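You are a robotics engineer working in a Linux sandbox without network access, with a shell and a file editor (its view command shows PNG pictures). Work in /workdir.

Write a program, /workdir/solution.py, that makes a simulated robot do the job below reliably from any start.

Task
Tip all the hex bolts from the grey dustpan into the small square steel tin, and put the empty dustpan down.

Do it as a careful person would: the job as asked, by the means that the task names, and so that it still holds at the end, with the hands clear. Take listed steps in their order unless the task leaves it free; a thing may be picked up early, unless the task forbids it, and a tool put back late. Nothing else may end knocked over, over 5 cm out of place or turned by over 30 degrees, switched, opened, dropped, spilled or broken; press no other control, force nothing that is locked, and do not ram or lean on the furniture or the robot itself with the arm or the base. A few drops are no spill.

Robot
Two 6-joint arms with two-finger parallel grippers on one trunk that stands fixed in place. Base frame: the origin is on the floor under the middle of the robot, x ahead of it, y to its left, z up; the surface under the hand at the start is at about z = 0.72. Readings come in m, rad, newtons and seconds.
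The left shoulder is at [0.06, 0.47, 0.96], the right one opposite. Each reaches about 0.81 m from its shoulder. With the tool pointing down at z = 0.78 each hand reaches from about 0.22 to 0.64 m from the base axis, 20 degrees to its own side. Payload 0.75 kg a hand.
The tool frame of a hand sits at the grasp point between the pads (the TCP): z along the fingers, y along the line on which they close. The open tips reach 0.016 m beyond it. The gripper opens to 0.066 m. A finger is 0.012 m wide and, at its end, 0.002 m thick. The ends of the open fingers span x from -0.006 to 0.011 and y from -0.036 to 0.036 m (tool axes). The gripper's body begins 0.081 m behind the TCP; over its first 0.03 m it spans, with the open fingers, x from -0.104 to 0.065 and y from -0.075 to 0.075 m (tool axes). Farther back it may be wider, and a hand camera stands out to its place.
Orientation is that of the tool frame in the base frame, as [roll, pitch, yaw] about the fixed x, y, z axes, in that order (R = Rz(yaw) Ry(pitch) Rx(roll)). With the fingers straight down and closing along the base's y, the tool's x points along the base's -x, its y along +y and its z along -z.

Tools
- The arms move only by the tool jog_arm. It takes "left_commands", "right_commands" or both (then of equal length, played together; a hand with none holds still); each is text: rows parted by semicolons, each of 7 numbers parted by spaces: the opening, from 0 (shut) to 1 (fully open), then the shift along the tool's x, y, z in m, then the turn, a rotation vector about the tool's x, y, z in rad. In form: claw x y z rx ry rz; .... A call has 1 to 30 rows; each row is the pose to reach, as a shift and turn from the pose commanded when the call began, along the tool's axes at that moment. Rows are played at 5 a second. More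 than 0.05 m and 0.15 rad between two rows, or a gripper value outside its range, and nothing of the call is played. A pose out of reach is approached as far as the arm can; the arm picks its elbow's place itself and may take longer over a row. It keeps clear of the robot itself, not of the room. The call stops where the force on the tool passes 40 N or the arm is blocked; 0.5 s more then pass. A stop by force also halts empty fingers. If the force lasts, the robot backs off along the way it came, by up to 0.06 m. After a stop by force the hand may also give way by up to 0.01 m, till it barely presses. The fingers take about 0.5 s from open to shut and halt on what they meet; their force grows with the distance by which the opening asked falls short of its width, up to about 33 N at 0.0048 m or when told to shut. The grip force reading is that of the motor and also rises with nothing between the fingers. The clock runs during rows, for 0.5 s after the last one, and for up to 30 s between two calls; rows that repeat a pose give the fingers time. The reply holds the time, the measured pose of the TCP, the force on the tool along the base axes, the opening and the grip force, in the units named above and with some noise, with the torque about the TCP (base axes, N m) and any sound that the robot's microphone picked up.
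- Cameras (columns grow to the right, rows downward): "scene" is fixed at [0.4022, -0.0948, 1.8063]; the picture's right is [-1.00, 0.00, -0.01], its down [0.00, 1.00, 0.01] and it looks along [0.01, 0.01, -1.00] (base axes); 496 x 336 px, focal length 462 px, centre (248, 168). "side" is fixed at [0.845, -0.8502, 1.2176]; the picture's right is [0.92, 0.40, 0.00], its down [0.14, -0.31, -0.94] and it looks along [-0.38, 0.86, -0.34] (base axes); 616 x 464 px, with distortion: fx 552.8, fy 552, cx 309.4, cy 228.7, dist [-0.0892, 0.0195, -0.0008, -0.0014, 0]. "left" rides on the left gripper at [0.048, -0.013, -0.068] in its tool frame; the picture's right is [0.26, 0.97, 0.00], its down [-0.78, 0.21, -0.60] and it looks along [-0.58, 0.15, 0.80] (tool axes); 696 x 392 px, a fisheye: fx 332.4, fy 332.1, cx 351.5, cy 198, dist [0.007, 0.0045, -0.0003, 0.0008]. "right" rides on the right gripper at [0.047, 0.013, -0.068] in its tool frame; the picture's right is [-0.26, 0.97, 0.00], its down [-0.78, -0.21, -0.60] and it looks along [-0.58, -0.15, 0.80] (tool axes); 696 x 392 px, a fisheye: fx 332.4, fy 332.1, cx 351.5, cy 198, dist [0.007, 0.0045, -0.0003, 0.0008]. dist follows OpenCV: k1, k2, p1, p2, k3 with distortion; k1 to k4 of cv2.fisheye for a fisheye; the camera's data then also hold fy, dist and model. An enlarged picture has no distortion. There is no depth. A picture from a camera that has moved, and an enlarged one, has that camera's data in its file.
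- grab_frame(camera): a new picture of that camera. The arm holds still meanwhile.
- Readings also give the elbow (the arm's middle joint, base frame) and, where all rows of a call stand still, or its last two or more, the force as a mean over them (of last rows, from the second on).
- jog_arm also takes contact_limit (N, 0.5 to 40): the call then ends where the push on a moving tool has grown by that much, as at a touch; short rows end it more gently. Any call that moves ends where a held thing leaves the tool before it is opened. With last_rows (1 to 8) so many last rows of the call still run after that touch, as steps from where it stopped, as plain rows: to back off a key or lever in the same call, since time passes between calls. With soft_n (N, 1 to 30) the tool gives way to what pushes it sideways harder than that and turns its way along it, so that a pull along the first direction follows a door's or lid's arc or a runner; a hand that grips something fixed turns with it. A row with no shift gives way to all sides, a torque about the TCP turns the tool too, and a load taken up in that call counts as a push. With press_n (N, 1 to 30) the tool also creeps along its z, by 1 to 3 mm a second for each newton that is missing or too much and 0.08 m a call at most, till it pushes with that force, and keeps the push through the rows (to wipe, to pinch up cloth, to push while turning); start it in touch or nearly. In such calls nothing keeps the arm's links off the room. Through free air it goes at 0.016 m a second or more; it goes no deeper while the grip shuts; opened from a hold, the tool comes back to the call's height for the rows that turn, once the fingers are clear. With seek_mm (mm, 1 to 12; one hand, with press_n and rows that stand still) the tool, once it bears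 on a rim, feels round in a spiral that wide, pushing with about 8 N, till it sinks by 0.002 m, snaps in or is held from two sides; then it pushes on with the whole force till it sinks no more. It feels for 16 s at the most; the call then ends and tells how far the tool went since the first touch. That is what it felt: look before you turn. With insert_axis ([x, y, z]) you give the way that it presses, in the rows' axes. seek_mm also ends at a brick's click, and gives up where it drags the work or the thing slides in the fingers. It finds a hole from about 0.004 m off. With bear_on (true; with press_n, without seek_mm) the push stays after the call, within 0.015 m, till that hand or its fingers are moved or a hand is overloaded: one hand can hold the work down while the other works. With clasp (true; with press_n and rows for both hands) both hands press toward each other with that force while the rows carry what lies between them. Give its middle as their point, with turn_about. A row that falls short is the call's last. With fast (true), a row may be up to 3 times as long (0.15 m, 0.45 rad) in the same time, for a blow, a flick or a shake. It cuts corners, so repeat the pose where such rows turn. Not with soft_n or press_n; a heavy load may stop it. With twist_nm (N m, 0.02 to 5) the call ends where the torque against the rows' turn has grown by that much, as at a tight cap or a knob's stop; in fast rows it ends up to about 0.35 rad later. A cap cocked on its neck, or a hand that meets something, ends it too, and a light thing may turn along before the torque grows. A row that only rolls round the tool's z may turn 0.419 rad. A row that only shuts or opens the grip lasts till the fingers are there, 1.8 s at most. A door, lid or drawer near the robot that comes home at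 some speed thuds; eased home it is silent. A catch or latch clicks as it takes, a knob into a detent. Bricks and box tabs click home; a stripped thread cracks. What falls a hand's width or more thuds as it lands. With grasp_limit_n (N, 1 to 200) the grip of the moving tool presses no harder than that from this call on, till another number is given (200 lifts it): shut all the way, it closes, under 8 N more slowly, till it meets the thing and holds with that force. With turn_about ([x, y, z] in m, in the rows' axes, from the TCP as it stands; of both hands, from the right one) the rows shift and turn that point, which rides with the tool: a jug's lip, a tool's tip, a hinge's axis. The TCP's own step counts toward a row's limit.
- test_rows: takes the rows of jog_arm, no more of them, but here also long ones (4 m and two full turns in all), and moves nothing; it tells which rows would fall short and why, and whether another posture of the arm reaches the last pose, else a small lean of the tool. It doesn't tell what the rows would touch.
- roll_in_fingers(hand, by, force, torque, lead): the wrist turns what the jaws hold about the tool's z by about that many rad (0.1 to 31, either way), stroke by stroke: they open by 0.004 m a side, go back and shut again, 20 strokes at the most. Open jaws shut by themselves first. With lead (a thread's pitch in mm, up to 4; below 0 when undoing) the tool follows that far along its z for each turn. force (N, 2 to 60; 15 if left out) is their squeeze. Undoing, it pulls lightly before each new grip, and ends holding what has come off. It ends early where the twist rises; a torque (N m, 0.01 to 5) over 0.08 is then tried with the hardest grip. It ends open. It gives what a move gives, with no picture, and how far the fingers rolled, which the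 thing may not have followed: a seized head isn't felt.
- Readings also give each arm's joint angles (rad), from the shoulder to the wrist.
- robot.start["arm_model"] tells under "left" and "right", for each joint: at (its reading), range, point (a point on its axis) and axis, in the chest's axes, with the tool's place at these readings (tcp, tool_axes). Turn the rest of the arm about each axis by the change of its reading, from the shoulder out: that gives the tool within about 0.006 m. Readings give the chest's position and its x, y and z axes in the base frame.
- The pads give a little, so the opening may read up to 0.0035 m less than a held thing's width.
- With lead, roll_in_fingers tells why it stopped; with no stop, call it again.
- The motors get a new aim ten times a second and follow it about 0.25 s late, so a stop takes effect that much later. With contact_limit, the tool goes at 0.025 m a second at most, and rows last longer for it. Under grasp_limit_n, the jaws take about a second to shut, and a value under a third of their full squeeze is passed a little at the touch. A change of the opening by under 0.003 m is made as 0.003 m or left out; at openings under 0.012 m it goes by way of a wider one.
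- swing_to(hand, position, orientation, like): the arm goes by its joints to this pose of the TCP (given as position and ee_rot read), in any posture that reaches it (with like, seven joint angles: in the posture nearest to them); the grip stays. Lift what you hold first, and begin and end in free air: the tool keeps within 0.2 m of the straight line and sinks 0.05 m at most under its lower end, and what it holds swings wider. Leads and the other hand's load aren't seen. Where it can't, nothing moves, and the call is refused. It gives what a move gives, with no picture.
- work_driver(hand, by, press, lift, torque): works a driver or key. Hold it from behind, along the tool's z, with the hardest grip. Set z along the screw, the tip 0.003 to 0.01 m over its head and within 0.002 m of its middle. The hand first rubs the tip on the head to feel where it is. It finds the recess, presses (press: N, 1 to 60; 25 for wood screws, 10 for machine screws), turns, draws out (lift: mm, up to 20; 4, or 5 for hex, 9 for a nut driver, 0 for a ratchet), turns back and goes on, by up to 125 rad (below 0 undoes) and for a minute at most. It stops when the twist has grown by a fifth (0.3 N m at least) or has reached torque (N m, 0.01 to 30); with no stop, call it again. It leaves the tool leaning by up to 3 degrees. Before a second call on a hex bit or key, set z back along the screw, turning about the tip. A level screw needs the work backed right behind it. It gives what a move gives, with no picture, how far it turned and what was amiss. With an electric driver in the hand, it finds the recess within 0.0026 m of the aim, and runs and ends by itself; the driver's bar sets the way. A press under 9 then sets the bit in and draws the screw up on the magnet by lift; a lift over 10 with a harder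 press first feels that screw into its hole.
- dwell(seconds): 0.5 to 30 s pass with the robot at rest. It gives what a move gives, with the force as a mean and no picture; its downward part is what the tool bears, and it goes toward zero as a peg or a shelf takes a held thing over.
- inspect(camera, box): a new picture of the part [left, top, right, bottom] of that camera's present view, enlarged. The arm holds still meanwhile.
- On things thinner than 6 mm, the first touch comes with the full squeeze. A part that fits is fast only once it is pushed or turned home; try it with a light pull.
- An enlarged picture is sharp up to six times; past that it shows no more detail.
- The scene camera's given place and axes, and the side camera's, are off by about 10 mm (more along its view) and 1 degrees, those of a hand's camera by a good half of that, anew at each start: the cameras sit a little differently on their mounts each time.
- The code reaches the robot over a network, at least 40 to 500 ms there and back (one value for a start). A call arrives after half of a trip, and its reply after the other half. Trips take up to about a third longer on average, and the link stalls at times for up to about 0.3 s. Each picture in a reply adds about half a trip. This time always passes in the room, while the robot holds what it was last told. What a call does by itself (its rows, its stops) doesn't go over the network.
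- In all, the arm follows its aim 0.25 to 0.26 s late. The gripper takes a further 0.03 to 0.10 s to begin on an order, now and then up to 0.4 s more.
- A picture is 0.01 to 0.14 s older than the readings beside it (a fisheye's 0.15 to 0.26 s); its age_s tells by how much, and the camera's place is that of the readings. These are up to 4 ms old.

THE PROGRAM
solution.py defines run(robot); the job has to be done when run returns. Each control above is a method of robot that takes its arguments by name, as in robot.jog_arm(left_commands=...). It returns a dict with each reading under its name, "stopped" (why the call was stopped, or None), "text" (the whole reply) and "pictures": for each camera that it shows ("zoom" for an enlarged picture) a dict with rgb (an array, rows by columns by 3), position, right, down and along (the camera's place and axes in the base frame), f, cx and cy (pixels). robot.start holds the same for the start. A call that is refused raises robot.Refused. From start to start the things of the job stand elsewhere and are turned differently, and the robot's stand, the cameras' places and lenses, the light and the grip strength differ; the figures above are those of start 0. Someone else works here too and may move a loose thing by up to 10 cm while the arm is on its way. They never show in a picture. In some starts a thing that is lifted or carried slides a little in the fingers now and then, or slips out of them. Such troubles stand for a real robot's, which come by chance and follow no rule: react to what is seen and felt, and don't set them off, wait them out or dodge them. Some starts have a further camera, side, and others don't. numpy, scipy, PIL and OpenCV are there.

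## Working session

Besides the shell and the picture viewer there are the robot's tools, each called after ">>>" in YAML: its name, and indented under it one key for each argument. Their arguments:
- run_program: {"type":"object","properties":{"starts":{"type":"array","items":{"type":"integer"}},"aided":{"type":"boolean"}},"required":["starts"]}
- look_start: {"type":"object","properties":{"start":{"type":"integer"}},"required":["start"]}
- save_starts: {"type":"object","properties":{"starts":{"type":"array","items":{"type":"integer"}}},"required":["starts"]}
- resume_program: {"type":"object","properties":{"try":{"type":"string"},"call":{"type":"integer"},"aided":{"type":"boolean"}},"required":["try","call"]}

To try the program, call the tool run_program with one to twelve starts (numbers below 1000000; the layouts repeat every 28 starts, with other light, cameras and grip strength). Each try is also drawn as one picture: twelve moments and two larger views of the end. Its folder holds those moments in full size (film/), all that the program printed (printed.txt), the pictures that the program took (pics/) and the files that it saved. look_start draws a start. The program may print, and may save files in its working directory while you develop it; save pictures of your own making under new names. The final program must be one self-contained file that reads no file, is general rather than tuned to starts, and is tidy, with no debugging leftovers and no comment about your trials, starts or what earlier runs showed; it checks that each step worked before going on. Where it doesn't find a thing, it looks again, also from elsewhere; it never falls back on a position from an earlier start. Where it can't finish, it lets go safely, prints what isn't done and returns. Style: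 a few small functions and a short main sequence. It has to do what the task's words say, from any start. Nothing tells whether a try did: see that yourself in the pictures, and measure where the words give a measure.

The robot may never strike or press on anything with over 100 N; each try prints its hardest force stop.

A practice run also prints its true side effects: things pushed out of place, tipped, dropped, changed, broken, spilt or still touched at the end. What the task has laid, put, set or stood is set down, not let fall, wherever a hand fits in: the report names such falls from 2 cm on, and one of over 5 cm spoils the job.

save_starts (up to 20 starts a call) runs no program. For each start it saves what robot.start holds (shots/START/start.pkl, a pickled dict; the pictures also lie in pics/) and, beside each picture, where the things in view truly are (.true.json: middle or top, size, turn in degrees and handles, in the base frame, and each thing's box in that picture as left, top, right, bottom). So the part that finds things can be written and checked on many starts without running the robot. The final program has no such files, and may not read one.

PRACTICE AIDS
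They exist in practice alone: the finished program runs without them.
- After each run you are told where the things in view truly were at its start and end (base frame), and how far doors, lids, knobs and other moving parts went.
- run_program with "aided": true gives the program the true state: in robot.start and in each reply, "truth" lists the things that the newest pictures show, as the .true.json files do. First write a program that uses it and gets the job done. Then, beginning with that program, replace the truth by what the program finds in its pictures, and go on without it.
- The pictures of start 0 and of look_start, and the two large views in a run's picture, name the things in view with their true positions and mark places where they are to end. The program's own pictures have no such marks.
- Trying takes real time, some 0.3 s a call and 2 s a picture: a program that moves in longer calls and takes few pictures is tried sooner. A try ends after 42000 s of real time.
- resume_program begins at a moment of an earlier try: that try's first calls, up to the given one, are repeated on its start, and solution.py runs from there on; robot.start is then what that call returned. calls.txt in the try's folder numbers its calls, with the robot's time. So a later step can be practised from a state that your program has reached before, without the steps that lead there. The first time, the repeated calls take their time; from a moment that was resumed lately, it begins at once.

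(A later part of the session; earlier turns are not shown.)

```bash
cd /workdir; python3 -c "
import json,glob,pickle
for i in range(40):
    d={}
    s=pickle.load(open(f'shots/{i}/start.pkl','rb'))
    for f in glob.glob(f'shots/{i}/pics/*.true.json'):
        for t in json.load(open(f))['things']:
            d[(t['name'],tuple(t['centre']))]=t
    print(i, list(s['pictures']), 'L',s['left_position'],'R',s['right_position'], s['chest position'], s['chest axes'][0], 'scene',s['pictures']['scene']['position'], s['pictures']['scene']['f'],s['pictures']['scene']['rgb'].shape)
    nb=0
    for k,t in sorted(d.items()):
        if t['name']=='hex bolt': nb+=1; continue
        print('    ',t['name'],t['centre'],t['size'],t['yaw'],t.get('handles'),t['foot_top_z'])
    print('     bolts',nb,[ (t['centre'][:2],t['size'][0]) for t in d.values() if t['name']=='hex bolt'][:2])
"; python3 -c "
import numpy,scipy,cv2,PIL;print(numpy.__version__,scipy.__version__,cv2.__version__,PIL.__version__)
import matplotlib"
```

```text
0 ['scene', 'right', 'left', 'side'] L [0.2826, 0.0666, 1.0897] R [0.3477, -0.2333, 1.0941] [0.0, 0.0, 0.9598] [1.0, -0.0004, 0.0] scene [ 0.4022 -0.0948  1.8063] 461.6 (336, 496, 3)
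     drip tray [0.401, 0.037, 0.745] [0.16, 0.14, 0.05] -89.0 None [0.72, 0.77]
     dustpan [0.598, -0.25, 0.752] [0.343, 0.245, 0.064] 180.0 [[0.716, -0.25, 0.769]] [0.72, 0.784]
     bolts 3 [([0.56, -0.28], 0.041), ([0.56, -0.26], 0.041)]
1 ['scene', 'right', 'left', 'side'] L [0.3537, 0.0172, 1.0235] R [0.283, -0.2123, 1.134] [-0.0, -0.0001, 0.9601] [1.0, -0.0004, 0.0] scene [ 0.6212 -0.377   1.7193] 406.7 (336, 496, 3)
     brass priming plug [0.58, 0.14, 0.73] [0.022, 0.019, 0.02] 180.0 None [0.72, 0.74]
     drip tray [0.513, -0.037, 0.745] [0.16, 0.14, 0.05] 109.0 None [0.72, 0.77]
     dustpan [0.548, -0.3, 0.752] [0.343, 0.245, 0.064] 180.0 [[0.666, -0.3, 0.769]] [0.72, 0.784]
     bolts 3 [([0.51, -0.33], 0.041), ([0.51, -0.31], 0.041)]
2 ['scene', 'right', 'left', 'side'] L [0.3394, 0.1025, 1.0252] R [0.3791, -0.2616, 1.0635] [-0.0001, -0.0001, 0.9598] [1.0, 0.0, 0.0] scene [0.649  0.0217 1.7264] 439.9 (336, 496, 3)
     brass priming plug [0.63, 0.19, 0.73] [0.022, 0.019, 0.02] -180.0 None [0.72, 0.74]
     drip tray [0.559, 0.023, 0.745] [0.16, 0.14, 0.05] 97.0 None [0.72, 0.77]
     dustpan [0.598, -0.25, 0.752] [0.343, 0.245, 0.064] -180.0 [[0.717, -0.25, 0.769]] [0.72, 0.784]
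     bolts 3 [([0.56, -0.28], 0.041), ([0.56, -0.26], 0.041)]
3 ['scene', 'right', 'left', 'side'] L [0.2787, 0.0816, 1.0629] R [0.3056, -0.179, 1.1242] [0.0, -0.0001, 0.9602] [1.0, -0.0004, 0.0] scene [ 0.6275 -0.3469  1.7524] 444.2 (336, 496, 3)
     drip tray [0.46, 0.11, 0.745] [0.16, 0.14, 0.05] 15.0 None [0.72, 0.77]
     dustpan [0.598, -0.25, 0.752] [0.343, 0.245, 0.064] 180.0 [[0.716, -0.25, 0.769]] [0.72, 0.784]
     bolts 3 [([0.56, -0.28], 0.041), ([0.56, -0.26], 0.041)]
4 ['scene', 'right', 'left', 'side'] L [0.2901, 0.0034, 1.0512] R [0.3165, -0.3562, 1.117] [0.0001, -0.0, 0.9598] [1.0, 0.0, 0.0] scene [ 0.6319 -0.1835  1.7216] 461.6 (336, 496, 3)
     brass priming plug [0.53, 0.14, 0.73] [0.022, 0.019, 0.02] -180.0 None [0.72, 0.74]
     drip tray [0.445, -0.094, 0.745] [0.16, 0.14, 0.05] 0.0 None [0.72, 0.77]
     dustpan [0.498, -0.3, 0.752] [0.343, 0.245, 0.064] -180.0 [[0.617, -0.3, 0.769]] [0.72, 0.784]
     bolts 3 [([0.46, -0.33], 0.041), ([0.46, -0.31], 0.041)]
5 ['scene', 'right', 'left', 'side'] L [0.3535, 0.0225, 1.0238] R [0.3332, -0.2536, 1.0777] [0.0, -0.0001, 0.9602] [1.0, -0.0004, 0.0] scene [ 0.7467 -0.2839  1.7612] 324.0 (336, 496, 3)
     brass priming plug [0.63, 0.14, 0.73] [0.022, 0.019, 0.02] 180.0 None [0.72, 0.74]
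     drip tray [0.389, -0.017, 0.745] [0.16, 0.14, 0.05] -17.0 None [0.72, 0.77]
     dustpan [0.598, -0.3, 0.752] [0.343, 0.245, 0.064] 180.0 [[0.716, -0.3, 0.769]] [0.72, 0.784]
     bolts 3 [([0.56, -0.33], 0.041), ([0.56, -0.31], 0.041)]
6 ['scene', 'right', 'left', 'side'] L [0.2875, 0.0398, 1.0553] R [0.297, -0.1933, 1.1376] [-0.0001, -0.0, 0.96] [1.0, -0.0004, 0.0] scene [ 0.5474 -0.0871  1.7396] 458.2 (336, 496, 3)
     brass priming plug [0.53, 0.19, 0.73] [0.022, 0.019, 0.02] 180.0 None [0.72, 0.74]
     drip tray [0.501, 0.06, 0.745] [0.16, 0.14, 0.05] -36.0 None [0.72, 0.77]
     dustpan [0.498, -0.25, 0.752] [0.343, 0.245, 0.064] 180.0 [[0.616, -0.25, 0.769]] [0.72, 0.784]
     bolts 3 [([0.46, -0.28], 0.041), ([0.46, -0.26], 0.041)]
7 ['scene', 'right', 'left', 'side'] L [0.3477, 0.0693, 1.0251] R [0.3198, -0.1515, 1.026] [0.0001, 0.0001, 0.9601] [1.0, -0.0004, 0.0] scene [ 0.7106 -0.1022  1.7349] 331.9 (336, 496, 3)
     brass priming plug [0.58, 0.24, 0.73] [0.022, 0.019, 0.02] 180.0 None [0.72, 0.74]
     drip tray [0.374, 0.078, 0.745] [0.16, 0.14, 0.05] 35.0 None [0.72, 0.77]
     dustpan [0.548, -0.2, 0.752] [0.343, 0.245, 0.064] 180.0 [[0.666, -0.2, 0.769]] [0.72, 0.784]
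     bolts 3 [([0.51, -0.23], 0.041), ([0.51, -0.21], 0.041)]
8 ['scene', 'right', 'left', 'side'] L [0.2901, -0.0027, 1.0236] R [0.3216, -0.313, 1.111] [0.0002, 0.0001, 0.9601] [1.0, 0.0, 0.0] scene [ 0.5855 -0.2765  1.7583] 461.6 (336, 496, 3)
     brass priming plug [0.58, 0.14, 0.73] [0.022, 0.019, 0.02] -180.0 None [0.72, 0.74]
     drip tray [0.462, -0.03, 0.745] [0.16, 0.14, 0.05] 31.0 None [0.72, 0.77]
     dustpan [0.548, -0.3, 0.752] [0.343, 0.245, 0.064] -180.0 [[0.667, -0.3, 0.769]] [0.72, 0.784]
     bolts 3 [([0.51, -0.33], 0.041), ([0.51, -0.31], 0.041)]
9 ['scene', 'right', 'left', 'side'] L [0.2874, 0.0373, 1.0548] R [0.339, -0.2447, 1.1079] [0.0001, 0.0001, 0.9601] [1.0, -0.0004, 0.0] scene [0.5685 0.0539 1.7718] 405.1 (336, 496, 3)
     brass priming plug [0.53, 0.19, 0.73] [0.022, 0.019, 0.02] 180.0 None [0.72, 0.74]
     drip tray [0.326, 0.065, 0.745] [0.16, 0.14, 0.05] 140.0 None [0.72, 0.77]
     dustpan [0.498, -0.25, 0.752] [0.343, 0.245, 0.064] 180.0 [[0.616, -0.25, 0.769]] [0.72, 0.784]
     bolts 3 [([0.46, -0.28], 0.041), ([0.46, -0.26], 0.041)]
10 ['scene', 'right', 'left', 'side'] L [0.2877, 0.0388, 1.0792] R [0.3593, -0.2138, 1.0269] [-0.0001, -0.0001, 0.9598] [1.0, -0.0004, 0.0] scene [0.4381 0.3632 2.0518] 461.6 (336, 496, 3)
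     drip tray [0.366, 0.07, 0.745] [0.16, 0.14, 0.05] -20.0 None [0.72, 0.77]
     dustpan [0.498, -0.25, 0.752] [0.343, 0.245, 0.064] 180.0 [[0.616, -0.25, 0.769]] [0.72, 0.784]
     pressure gauge [0.6, -0.512, 0.801] [0.062, 0.024, 0.082] -90.0 None [0.76, 0.842]
     bolts 3 [([0.46, -0.28], 0.041), ([0.46, -0.26], 0.041)]
11 ['scene', 'right', 'left', 'side'] L [0.2897, -0.0134, 1.0241] R [0.3694, -0.3165, 1.1154] [-0.0001, -0.0, 0.96] [1.0, -0.0004, 0.0] scene [ 0.5014 -0.3135  1.7464] 461.6 (336, 496, 3)
     brass priming plug [0.58, 0.14, 0.73] [0.022, 0.019, 0.02] 180.0 None [0.72, 0.74]
     drip tray [0.476, -0.069, 0.745] [0.16, 0.14, 0.05] 102.0 None [0.72, 0.77]
     dustpan [0.548, -0.3, 0.752] [0.343, 0.245, 0.064] 180.0 [[0.666, -0.3, 0.769]] [0.72, 0.784]
     bolts 3 [([0.51, -0.33], 0.041), ([0.51, -0.31], 0.041)]
12 ['scene', 'right', 'left', 'side'] L [0.284, 0.0573, 1.0542] R [0.3384, -0.2462, 1.0951] [0.0001, -0.0001, 0.96] [1.0, -0.0004, 0.0] scene [ 0.587  -0.0166  1.8095] 461.6 (336, 496, 3)
     drip tray [0.395, 0.037, 0.745] [0.16, 0.14, 0.05] 32.0 None [0.72, 0.77]
     dustpan [0.598, -0.3, 0.752] [0.343, 0.245, 0.064] 180.0 [[0.716, -0.3, 0.769]] [0.72, 0.784]
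     bolts 3 [([0.56, -0.33], 0.041), ([0.56, -0.31], 0.041)]
13 ['scene', 'right', 'left', 'side'] L [0.2848, 0.0564, 1.0549] R [0.3212, -0.2683, 1.1258] [0.0, -0.0001, 0.9599] [1.0, -0.0004, 0.0] scene [0.6187 0.145  1.6958] 461.6 (336, 496, 3)
     brass priming plug [0.53, 0.19, 0.73] [0.022, 0.019, 0.02] 180.0 None [0.72, 0.74]
     drip tray [0.419, 0.024, 0.745] [0.16, 0.14, 0.05] -70.0 None [0.72, 0.77]
     dustpan [0.498, -0.25, 0.752] [0.343, 0.245, 0.064] 180.0 [[0.616, -0.25, 0.769]] [0.72, 0.784]
     bolts 3 [([0.46, -0.28], 0.041), ([0.46, -0.26], 0.041)]
14 ['scene', 'right', 'left', 'side'] L [0.2898, -0.0103, 1.0243] R [0.3102, -0.3227, 1.0996] [-0.0, -0.0, 0.96] [1.0, 0.0, 0.0] scene [ 0.5975 -0.4296  1.7313] 391.3 (336, 496, 3)
     brass priming plug [0.58, 0.14, 0.73] [0.022, 0.019, 0.02] -180.0 None [0.72, 0.74]
     drip tray [0.406, -0.064, 0.745] [0.16, 0.14, 0.05] 29.0 None [0.72, 0.77]
     dustpan [0.548, -0.3, 0.752] [0.343, 0.245, 0.064] -180.0 [[0.667, -0.3, 0.769]] [0.72, 0.784]
     bolts 3 [([0.51, -0.33], 0.041), ([0.51, -0.31], 0.041)]
15 ['scene', 'right', 'left', 'side'] L [0.3452, 0.0763, 1.0249] R [0.332, -0.3032, 1.1169] [-0.0001, 0.0, 0.9601] [1.0, 0.0, 0.0] scene [ 0.7076 -0.0535  1.741 ] 348.4 (336, 496, 3)
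     brass priming plug [0.58, 0.19, 0.73] [0.022, 0.019, 0.02] -180.0 None [0.72, 0.74]
     drip tray [0.389, 0.02, 0.745] [0.16, 0.14, 0.05] -112.0 None [0.72, 0.77]
     dustpan [0.548, -0.25, 0.752] [0.343, 0.245, 0.064] -180.0 [[0.667, -0.25, 0.769]] [0.72, 0.784]
     bolts 3 [([0.51, -0.28], 0.041), ([0.51, -0.26], 0.041)]
16 ['scene', 'right', 'left', 'side'] L [0.28, 0.0758, 1.059] R [0.325, -0.2641, 1.0849] [-0.0, -0.0, 0.9599] [1.0, -0.0004, 0.0] scene [0.6644 0.0766 1.69  ] 389.6 (336, 496, 3)
     drip tray [0.577, -0.007, 0.745] [0.16, 0.14, 0.05] 109.0 None [0.72, 0.77]
     dustpan [0.598, -0.25, 0.752] [0.343, 0.245, 0.064] 180.0 [[0.716, -0.25, 0.769]] [0.72, 0.784]
     bolts 3 [([0.56, -0.28], 0.041), ([0.56, -0.26], 0.041)]
17 ['scene', 'right', 'left', 'side'] L [0.3422, 0.0916, 1.0244] R [0.2938, -0.1981, 1.0993] [0.0, 0.0, 0.96] [1.0, -0.0004, 0.0] scene [ 0.721  -0.0846  1.7658] 345.6 (336, 496, 3)
     brass priming plug [0.63, 0.19, 0.73] [0.022, 0.019, 0.02] 180.0 None [0.72, 0.74]
     drip tray [0.431, 0.066, 0.745] [0.16, 0.14, 0.05] 24.0 None [0.72, 0.77]
     dustpan [0.598, -0.25, 0.752] [0.343, 0.245, 0.064] 180.0 [[0.716, -0.25, 0.769]] [0.72, 0.784]
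     bolts 3 [([0.56, -0.28], 0.041), ([0.56, -0.26], 0.041)]
18 ['scene', 'right', 'left', 'side'] L [0.2818, 0.0706, 1.0621] R [0.288, -0.2072, 1.1182] [0.0002, 0.0, 0.9599] [1.0, -0.0004, 0.0] scene [0.6182 0.2479 2.1253] 461.6 (336, 496, 3)
     drip tray [0.392, 0.129, 0.745] [0.16, 0.14, 0.05] 61.0 None [0.72, 0.77]
     dustpan [0.598, -0.25, 0.752] [0.343, 0.245, 0.064] 180.0 [[0.716, -0.25, 0.769]] [0.72, 0.784]
     bolts 3 [([0.56, -0.28], 0.041), ([0.56, -0.26], 0.041)]
19 ['scene', 'right', 'left', 'side'] L [0.3497, 0.0566, 1.025] R [0.3001, -0.1887, 1.0896] [0.0, 0.0001, 0.96] [1.0, -0.0004, 0.0] scene [ 0.6242 -0.1358  1.8029] 325.7 (336, 496, 3)
     brass priming plug [0.58, 0.19, 0.73] [0.022, 0.019, 0.02] 180.0 None [0.72, 0.74]
     drip tray [0.323, 0.079, 0.745] [0.16, 0.14, 0.05] -167.0 None [0.72, 0.77]
     dustpan [0.548, -0.25, 0.752] [0.343, 0.245, 0.064] 180.0 [[0.666, -0.25, 0.769]] [0.72, 0.784]
     bolts 3 [([0.51, -0.28], 0.041), ([0.51, -0.26], 0.041)]
20 ['scene', 'right', 'left', 'side'] L [0.2835, 0.0619, 1.0624] R [0.4087, -0.3204, 1.0624] [0.0001, 0.0, 0.9599] [1.0, 0.0, 0.0] scene [0.5234 0.0405 1.817 ] 422.5 (336, 496, 3)
     brass priming plug [0.53, 0.14, 0.73] [0.022, 0.019, 0.02] -180.0 None [0.72, 0.74]
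     drip tray [0.317, 0.092, 0.745] [0.16, 0.14, 0.05] -75.0 None [0.72, 0.77]
     dustpan [0.498, -0.3, 0.752] [0.343, 0.245, 0.064] -180.0 [[0.617, -0.3, 0.769]] [0.72, 0.784]
     pressure gauge [0.6, -0.562, 0.801] [0.062, 0.024, 0.082] -90.0 None [0.76, 0.842]
     bolts 3 [([0.46, -0.33], 0.041), ([0.46, -0.31], 0.041)]
21 ['scene', 'right', 'left', 'side'] L [0.324, 0.144, 1.0501] R [0.3723, -0.1904, 1.0257] [-0.0001, -0.0, 0.9601] [1.0, -0.0004, 0.0] scene [ 0.6022 -0.0798  1.7839] 324.1 (336, 496, 3)
     brass priming plug [0.58, 0.24, 0.73] [0.022, 0.019, 0.02] 180.0 None [0.72, 0.74]
     drip tray [0.357, 0.154, 0.745] [0.16, 0.14, 0.05] 53.0 None [0.72, 0.77]
     dustpan [0.548, -0.2, 0.752] [0.343, 0.245, 0.064] 180.0 [[0.666, -0.2, 0.769]] [0.72, 0.784]
     pressure gauge [0.65, -0.462, 0.801] [0.062, 0.024, 0.082] -90.0 None [0.76, 0.842]
     bolts 3 [([0.51, -0.23], 0.041), ([0.51, -0.21], 0.041)]
22 ['scene', 'right', 'left', 'side'] L [0.3481, 0.066, 1.0245] R [0.3575, -0.2624, 1.0945] [-0.0001, -0.0001, 0.9599] [1.0, 0.0, 0.0] scene [ 0.3287 -0.0139  1.8249] 430.7 (336, 496, 3)
     brass manifold block [0.6, 0.3, 0.74] [0.12, 0.07, 0.04] -90.0 None [0.72, 0.76]
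     brass priming plug [0.53, 0.19, 0.73] [0.022, 0.019, 0.02] -180.0 None [0.72, 0.74]
     drip tray [0.298, 0.105, 0.745] [0.16, 0.14, 0.05] 68.0 None [0.72, 0.77]
     dustpan [0.498, -0.25, 0.752] [0.343, 0.245, 0.064] -180.0 [[0.617, -0.25, 0.769]] [0.72, 0.784]
     pressure gauge [0.6, -0.512, 0.801] [0.062, 0.024, 0.082] -90.0 None [0.76, 0.842]
     bolts 3 [([0.46, -0.28], 0.041), ([0.46, -0.26], 0.041)]
23 ['scene', 'right', 'left', 'side'] L [0.3442, 0.084, 1.0245] R [0.3002, -0.189, 1.1311] [0.0003, 0.0001, 0.9601] [1.0, -0.0004, 0.0] scene [ 0.6873 -0.0678  1.7471] 355.9 (336, 496, 3)
     brass priming plug [0.63, 0.19, 0.73] [0.022, 0.019, 0.02] 180.0 None [0.72, 0.74]
     drip tray [0.458, -0.009, 0.745] [0.16, 0.14, 0.05] 158.0 None [0.72, 0.77]
     dustpan [0.598, -0.25, 0.752] [0.343, 0.245, 0.064] 180.0 [[0.716, -0.25, 0.769]] [0.72, 0.784]
     bolts 3 [([0.56, -0.28], 0.041), ([0.56, -0.26], 0.041)]
24 ['scene', 'right', 'left', 'side'] L [0.2899, -0.0073, 1.0236] R [0.3447, -0.3896, 1.0498] [-0.0, 0.0001, 0.9599] [1.0, 0.0, 0.0] scene [ 0.616  -0.4593  1.7412] 386.4 (336, 496, 3)
     drip tray [0.408, -0.061, 0.745] [0.16, 0.14, 0.05] 177.0 None [0.72, 0.77]
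     dustpan [0.598, -0.3, 0.752] [0.343, 0.245, 0.064] -180.0 [[0.717, -0.3, 0.769]] [0.72, 0.784]
     bolts 3 [([0.56, -0.33], 0.041), ([0.56, -0.31], 0.041)]
25 ['scene', 'right', 'left', 'side'] L [0.29, 0.0043, 1.0247] R [0.3255, -0.3683, 1.0631] [0.0001, -0.0, 0.9601] [1.0, 0.0, 0.0] scene [ 0.5569 -0.4324  1.7261] 378.0 (336, 496, 3)
     brass priming plug [0.53, 0.14, 0.73] [0.022, 0.019, 0.02] -180.0 None [0.72, 0.74]
     drip tray [0.385, -0.034, 0.745] [0.16, 0.14, 0.05] 158.0 None [0.72, 0.77]
     dustpan [0.498, -0.3, 0.752] [0.343, 0.245, 0.064] -180.0 [[0.617, -0.3, 0.769]] [0.72, 0.784]
     pressure gauge [0.6, -0.562, 0.801] [0.062, 0.024, 0.082] -90.0 None [0.76, 0.842]
     bolts 3 [([0.46, -0.33], 0.041), ([0.46, -0.31], 0.041)]
26 ['scene', 'right', 'left', 'side'] L [0.2849, 0.0551, 1.0814] R [0.3472, -0.2334, 1.0914] [0.0002, -0.0001, 0.9599] [1.0, -0.0004, 0.0] scene [ 0.6735 -0.0161  1.7663] 382.7 (336, 496, 3)
     drip tray [0.459, 0.12, 0.745] [0.16, 0.14, 0.05] -86.0 None [0.72, 0.77]
     dustpan [0.548, -0.25, 0.752] [0.343, 0.245, 0.064] 180.0 [[0.666, -0.25, 0.769]] [0.72, 0.784]
     bolts 3 [([0.51, -0.28], 0.041), ([0.51, -0.26], 0.041)]
27 ['scene', 'right', 'left', 'side'] L [0.2796, 0.0782, 1.068] R [0.3075, -0.1759, 1.0665] [0.0002, -0.0001, 0.96] [1.0, -0.0004, 0.0] scene [ 0.6104 -0.3492  1.7022] 445.5 (336, 496, 3)
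     drip tray [0.514, 0.028, 0.745] [0.16, 0.14, 0.05] -135.0 None [0.72, 0.77]
     dustpan [0.548, -0.25, 0.752] [0.343, 0.245, 0.064] 180.0 [[0.666, -0.25, 0.769]] [0.72, 0.784]
     bolts 3 [([0.51, -0.28], 0.041), ([0.51, -0.26], 0.041)]
28 ['scene', 'right', 'left', 'side'] L [0.3524, 0.0361, 1.0245] R [0.4356, -0.3717, 1.0552] [0.0002, 0.0001, 0.96] [1.0, -0.0004, 0.0] scene [0.7599 0.0342 1.7414] 370.0 (336, 496, 3)
     brass manifold block [0.7, -0.55, 0.74] [0.12, 0.07, 0.04] -90.0 None [0.72, 0.76]
     brass priming plug [0.63, 0.19, 0.73] [0.022, 0.019, 0.02] 180.0 None [0.72, 0.74]
     brass priming plug [0.7, -0.59, 0.77] [0.022, 0.019, 0.02] -90.0 None [0.76, 0.78]
     drip tray [0.401, 0.037, 0.745] [0.16, 0.14, 0.05] -89.0 None [0.72, 0.77]
     dustpan [0.598, -0.25, 0.752] [0.343, 0.245, 0.064] 180.0 [[0.716, -0.25, 0.769]] [0.72, 0.784]
     pressure gauge [0.7, -0.512, 0.801] [0.062, 0.024, 0.082] -90.0 None [0.76, 0.842]
     bolts 3 [([0.56, -0.28], 0.041), ([0.56, -0.26], 0.041)]
29 ['scene', 'right', 'left', 'side'] L [0.2874, 0.0364, 1.0555] R [0.3892, -0.3106, 1.0722] [0.0001, -0.0001, 0.96] [1.0, 0.0, 0.0] scene [0.639  0.049  1.7077] 447.9 (336, 496, 3)
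     brass priming plug [0.58, 0.14, 0.73] [0.022, 0.019, 0.02] -180.0 None [0.72, 0.74]
     drip tray [0.513, -0.037, 0.745] [0.16, 0.14, 0.05] 109.0 None [0.72, 0.77]
     dustpan [0.548, -0.3, 0.752] [0.343, 0.245, 0.064] -180.0 [[0.667, -0.3, 0.769]] [0.72, 0.784]
     pressure gauge [0.65, -0.562, 0.801] [0.062, 0.024, 0.082] -90.0 None [0.76, 0.842]
     bolts 3 [([0.51, -0.33], 0.041), ([0.51, -0.31], 0.041)]
30 ['scene', 'right', 'left', 'side'] L [0.3469, 0.0728, 1.0246] R [0.3588, -0.214, 1.0268] [0.0001, -0.0002, 0.9601] [1.0, -0.0004, 0.0] scene [ 0.4569 -0.1251  1.7432] 461.6 (336, 496, 3)
     brass priming plug [0.63, 0.19, 0.73] [0.022, 0.019, 0.02] 180.0 None [0.72, 0.74]
     drip tray [0.559, 0.023, 0.745] [0.16, 0.14, 0.05] 97.0 None [0.72, 0.77]
     dustpan [0.598, -0.25, 0.752] [0.343, 0.245, 0.064] 180.0 [[0.716, -0.25, 0.769]] [0.72, 0.784]
     bolts 3 [([0.56, -0.28], 0.041), ([0.56, -0.26], 0.041)]
31 ['scene', 'right', 'left', 'side'] L [0.346, 0.0737, 1.025] R [0.2973, -0.1925, 1.1046] [-0.0001, 0.0001, 0.9601] [1.0, -0.0004, 0.0] scene [ 0.5278 -0.1588  1.8001] 461.6 (336, 496, 3)
     brass priming plug [0.63, 0.19, 0.73] [0.022, 0.019, 0.02] 180.0 None [0.72, 0.74]
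     drip tray [0.46, 0.11, 0.745] [0.16, 0.14, 0.05] 15.0 None [0.72, 0.77]
     dustpan [0.598, -0.25, 0.752] [0.343, 0.245, 0.064] 180.0 [[0.716, -0.25, 0.769]] [0.72, 0.784]
     bolts 3 [([0.56, -0.28], 0.041), ([0.56, -0.26], 0.041)]
32 ['scene', 'right', 'left', 'side'] L [0.29, -0.0146, 1.0234] R [0.3094, -0.3697, 1.1257] [-0.0001, 0.0, 0.96] [1.0, 0.0, 0.0] scene [ 0.6069 -0.2407  1.7263] 455.8 (336, 496, 3)
     brass priming plug [0.53, 0.14, 0.73] [0.022, 0.019, 0.02] -180.0 None [0.72, 0.74]
     drip tray [0.445, -0.094, 0.745] [0.16, 0.14, 0.05] 0.0 None [0.72, 0.77]
     dustpan [0.498, -0.3, 0.752] [0.343, 0.245, 0.064] -180.0 [[0.617, -0.3, 0.769]] [0.72, 0.784]
     bolts 3 [([0.46, -0.33], 0.041), ([0.46, -0.31], 0.041)]
33 ['scene', 'right', 'left', 'side'] L [0.3502, 0.0527, 1.024] R [0.272, -0.2273, 1.1549] [0.0002, 0.0001, 0.9599] [1.0, 0.0, 0.0] scene [ 0.5932 -0.1738  1.8068] 327.0 (336, 496, 3)
     brass priming plug [0.63, 0.14, 0.73] [0.022, 0.019, 0.02] -180.0 None [0.72, 0.74]
     drip tray [0.389, -0.017, 0.745] [0.16, 0.14, 0.05] -17.0 None [0.72, 0.77]
     dustpan [0.598, -0.3, 0.752] [0.343, 0.245, 0.064] -180.0 [[0.717, -0.3, 0.769]] [0.72, 0.784]
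     bolts 3 [([0.56, -0.33], 0.041), ([0.56, -0.31], 0.041)]
34 ['scene', 'right', 'left', 'side'] L [0.338, 0.1055, 1.0258] R [0.2873, -0.2071, 1.1334] [0.0, 0.0, 0.9601] [1.0, 0.0, 0.0] scene [ 0.7458 -0.0819  1.6876] 453.7 (336, 496, 3)
     brass manifold block [0.6, 0.3, 0.74] [0.12, 0.07, 0.04] -90.0 None [0.72, 0.76]
     brass priming plug [0.53, 0.19, 0.73] [0.022, 0.019, 0.02] -180.0 None [0.72, 0.74]
     drip tray [0.501, 0.06, 0.745] [0.16, 0.14, 0.05] -36.0 None [0.72, 0.77]
     dustpan [0.498, -0.25, 0.752] [0.343, 0.245, 0.064] -180.0 [[0.617, -0.25, 0.769]] [0.72, 0.784]
     bolts 3 [([0.46, -0.28], 0.041), ([0.46, -0.26], 0.041)]
35 ['scene', 'right', 'left', 'side'] L [0.3427, 0.089, 1.0256] R [0.3951, -0.2505, 1.0263] [-0.0002, -0.0, 0.9599] [1.0, 0.0, 0.0] scene [ 0.563  -0.1716  1.7682] 339.1 (336, 496, 3)
     brass priming plug [0.58, 0.24, 0.73] [0.022, 0.019, 0.02] -180.0 None [0.72, 0.74]
     drip tray [0.374, 0.078, 0.745] [0.16, 0.14, 0.05] 36.0 None [0.72, 0.77]
     dustpan [0.548, -0.2, 0.752] [0.343, 0.245, 0.064] -180.0 [[0.667, -0.2, 0.769]] [0.72, 0.784]
     pressure gauge [0.65, -0.462, 0.801] [0.062, 0.024, 0.082] -90.0 None [0.76, 0.842]
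     bolts 3 [([0.51, -0.23], 0.041), ([0.51, -0.21], 0.041)]
36 ['scene', 'right', 'left', 'side'] L [0.3541, 0.0143, 1.0229] R [0.3433, -0.3125, 1.0815] [0.0001, 0.0, 0.96] [1.0, 0.0, 0.0] scene [ 0.7536 -0.2179  1.7226] 461.6 (336, 496, 3)
     brass priming plug [0.58, 0.14, 0.73] [0.022, 0.019, 0.02] -180.0 None [0.72, 0.74]
     drip tray [0.462, -0.03, 0.745] [0.16, 0.14, 0.05] 31.0 None [0.72, 0.77]
     dustpan [0.548, -0.3, 0.752] [0.343, 0.245, 0.064] -180.0 [[0.667, -0.3, 0.769]] [0.72, 0.784]
     bolts 3 [([0.51, -0.33], 0.041), ([0.51, -0.31], 0.041)]
37 ['scene', 'right', 'left', 'side'] L [0.2887, 0.027, 1.06] R [0.2816, -0.2142, 1.1469] [-0.0001, -0.0002, 0.9601] [1.0, -0.0004, 0.0] scene [0.6435 0.2543 2.0732] 461.6 (336, 496, 3)
     brass priming plug [0.53, 0.19, 0.73] [0.022, 0.019, 0.02] 180.0 None [0.72, 0.74]
     drip tray [0.326, 0.065, 0.745] [0.16, 0.14, 0.05] 140.0 None [0.72, 0.77]
     dustpan [0.498, -0.25, 0.752] [0.343, 0.245, 0.064] 180.0 [[0.616, -0.25, 0.769]] [0.72, 0.784]
     bolts 3 [([0.46, -0.28], 0.041), ([0.46, -0.26], 0.041)]
38 ['scene', 'right', 'left', 'side'] L [0.2878, 0.0389, 1.0848] R [0.3254, -0.2629, 1.1128] [-0.0003, 0.0001, 0.9599] [1.0, -0.0004, 0.0] scene [0.45   0.0737 1.7773] 461.6 (336, 496, 3)
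     drip tray [0.366, 0.07, 0.745] [0.16, 0.14, 0.05] -20.0 None [0.72, 0.77]
     dustpan [0.498, -0.25, 0.752] [0.343, 0.245, 0.064] 180.0 [[0.616, -0.25, 0.769]] [0.72, 0.784]
     bolts 3 [([0.46, -0.28], 0.041), ([0.46, -0.26], 0.041)]
39 ['scene', 'right', 'left', 'side'] L [0.2898, -0.009, 1.0239] R [0.4265, -0.4082, 1.0858] [-0.0001, -0.0001, 0.9601] [1.0, -0.0004, 0.0] scene [ 0.7829 -0.0777  1.6895] 406.7 (336, 496, 3)
     brass priming plug [0.58, 0.14, 0.73] [0.022, 0.019, 0.02] 180.0 None [0.72, 0.74]
     drip tray [0.476, -0.069, 0.745] [0.16, 0.14, 0.05] 102.0 None [0.72, 0.77]
     dustpan [0.548, -0.3, 0.752] [0.343, 0.245, 0.064] 180.0 [[0.666, -0.3, 0.769]] [0.72, 0.784]
     pressure gauge [0.65, -0.562, 0.801] [0.062, 0.024, 0.082] -90.0 None [0.76, 0.842]
     bolts 3 [([0.51, -0.33], 0.041), ([0.51, -0.31], 0.041)]
2.3.5 1.16.1 4.12.0 12.3.0Traceback (most recent call last):
  File "<string>", line 3, in <module>
    import matplotlib
ModuleNotFoundError: No module named 'matplotlib'
```

```bash
cd /workdir; mkdir -p dev; python3 -c "
import pickle,cv2,numpy as np
for k in range(3):
    ims=[]
    for i in range(12*k,12*k+12):
        s=pickle.load(open(f'shots/{i}/start.pkl','rb'))
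        im=cv2.resize(s['pictures']['scene']['rgb'][:,:,::-1].copy(),(496,336))
        cv2.putText(im,str(i),(440,30),0,1,(0,0,255),2)
        ims.append(im)
    cv2.imwrite(f'dev/scenes{k}.png',np.vstack([np.hstack(ims[j:j+3]) for j in range(0,12,3)]))
"
```

```text
(no output)
```

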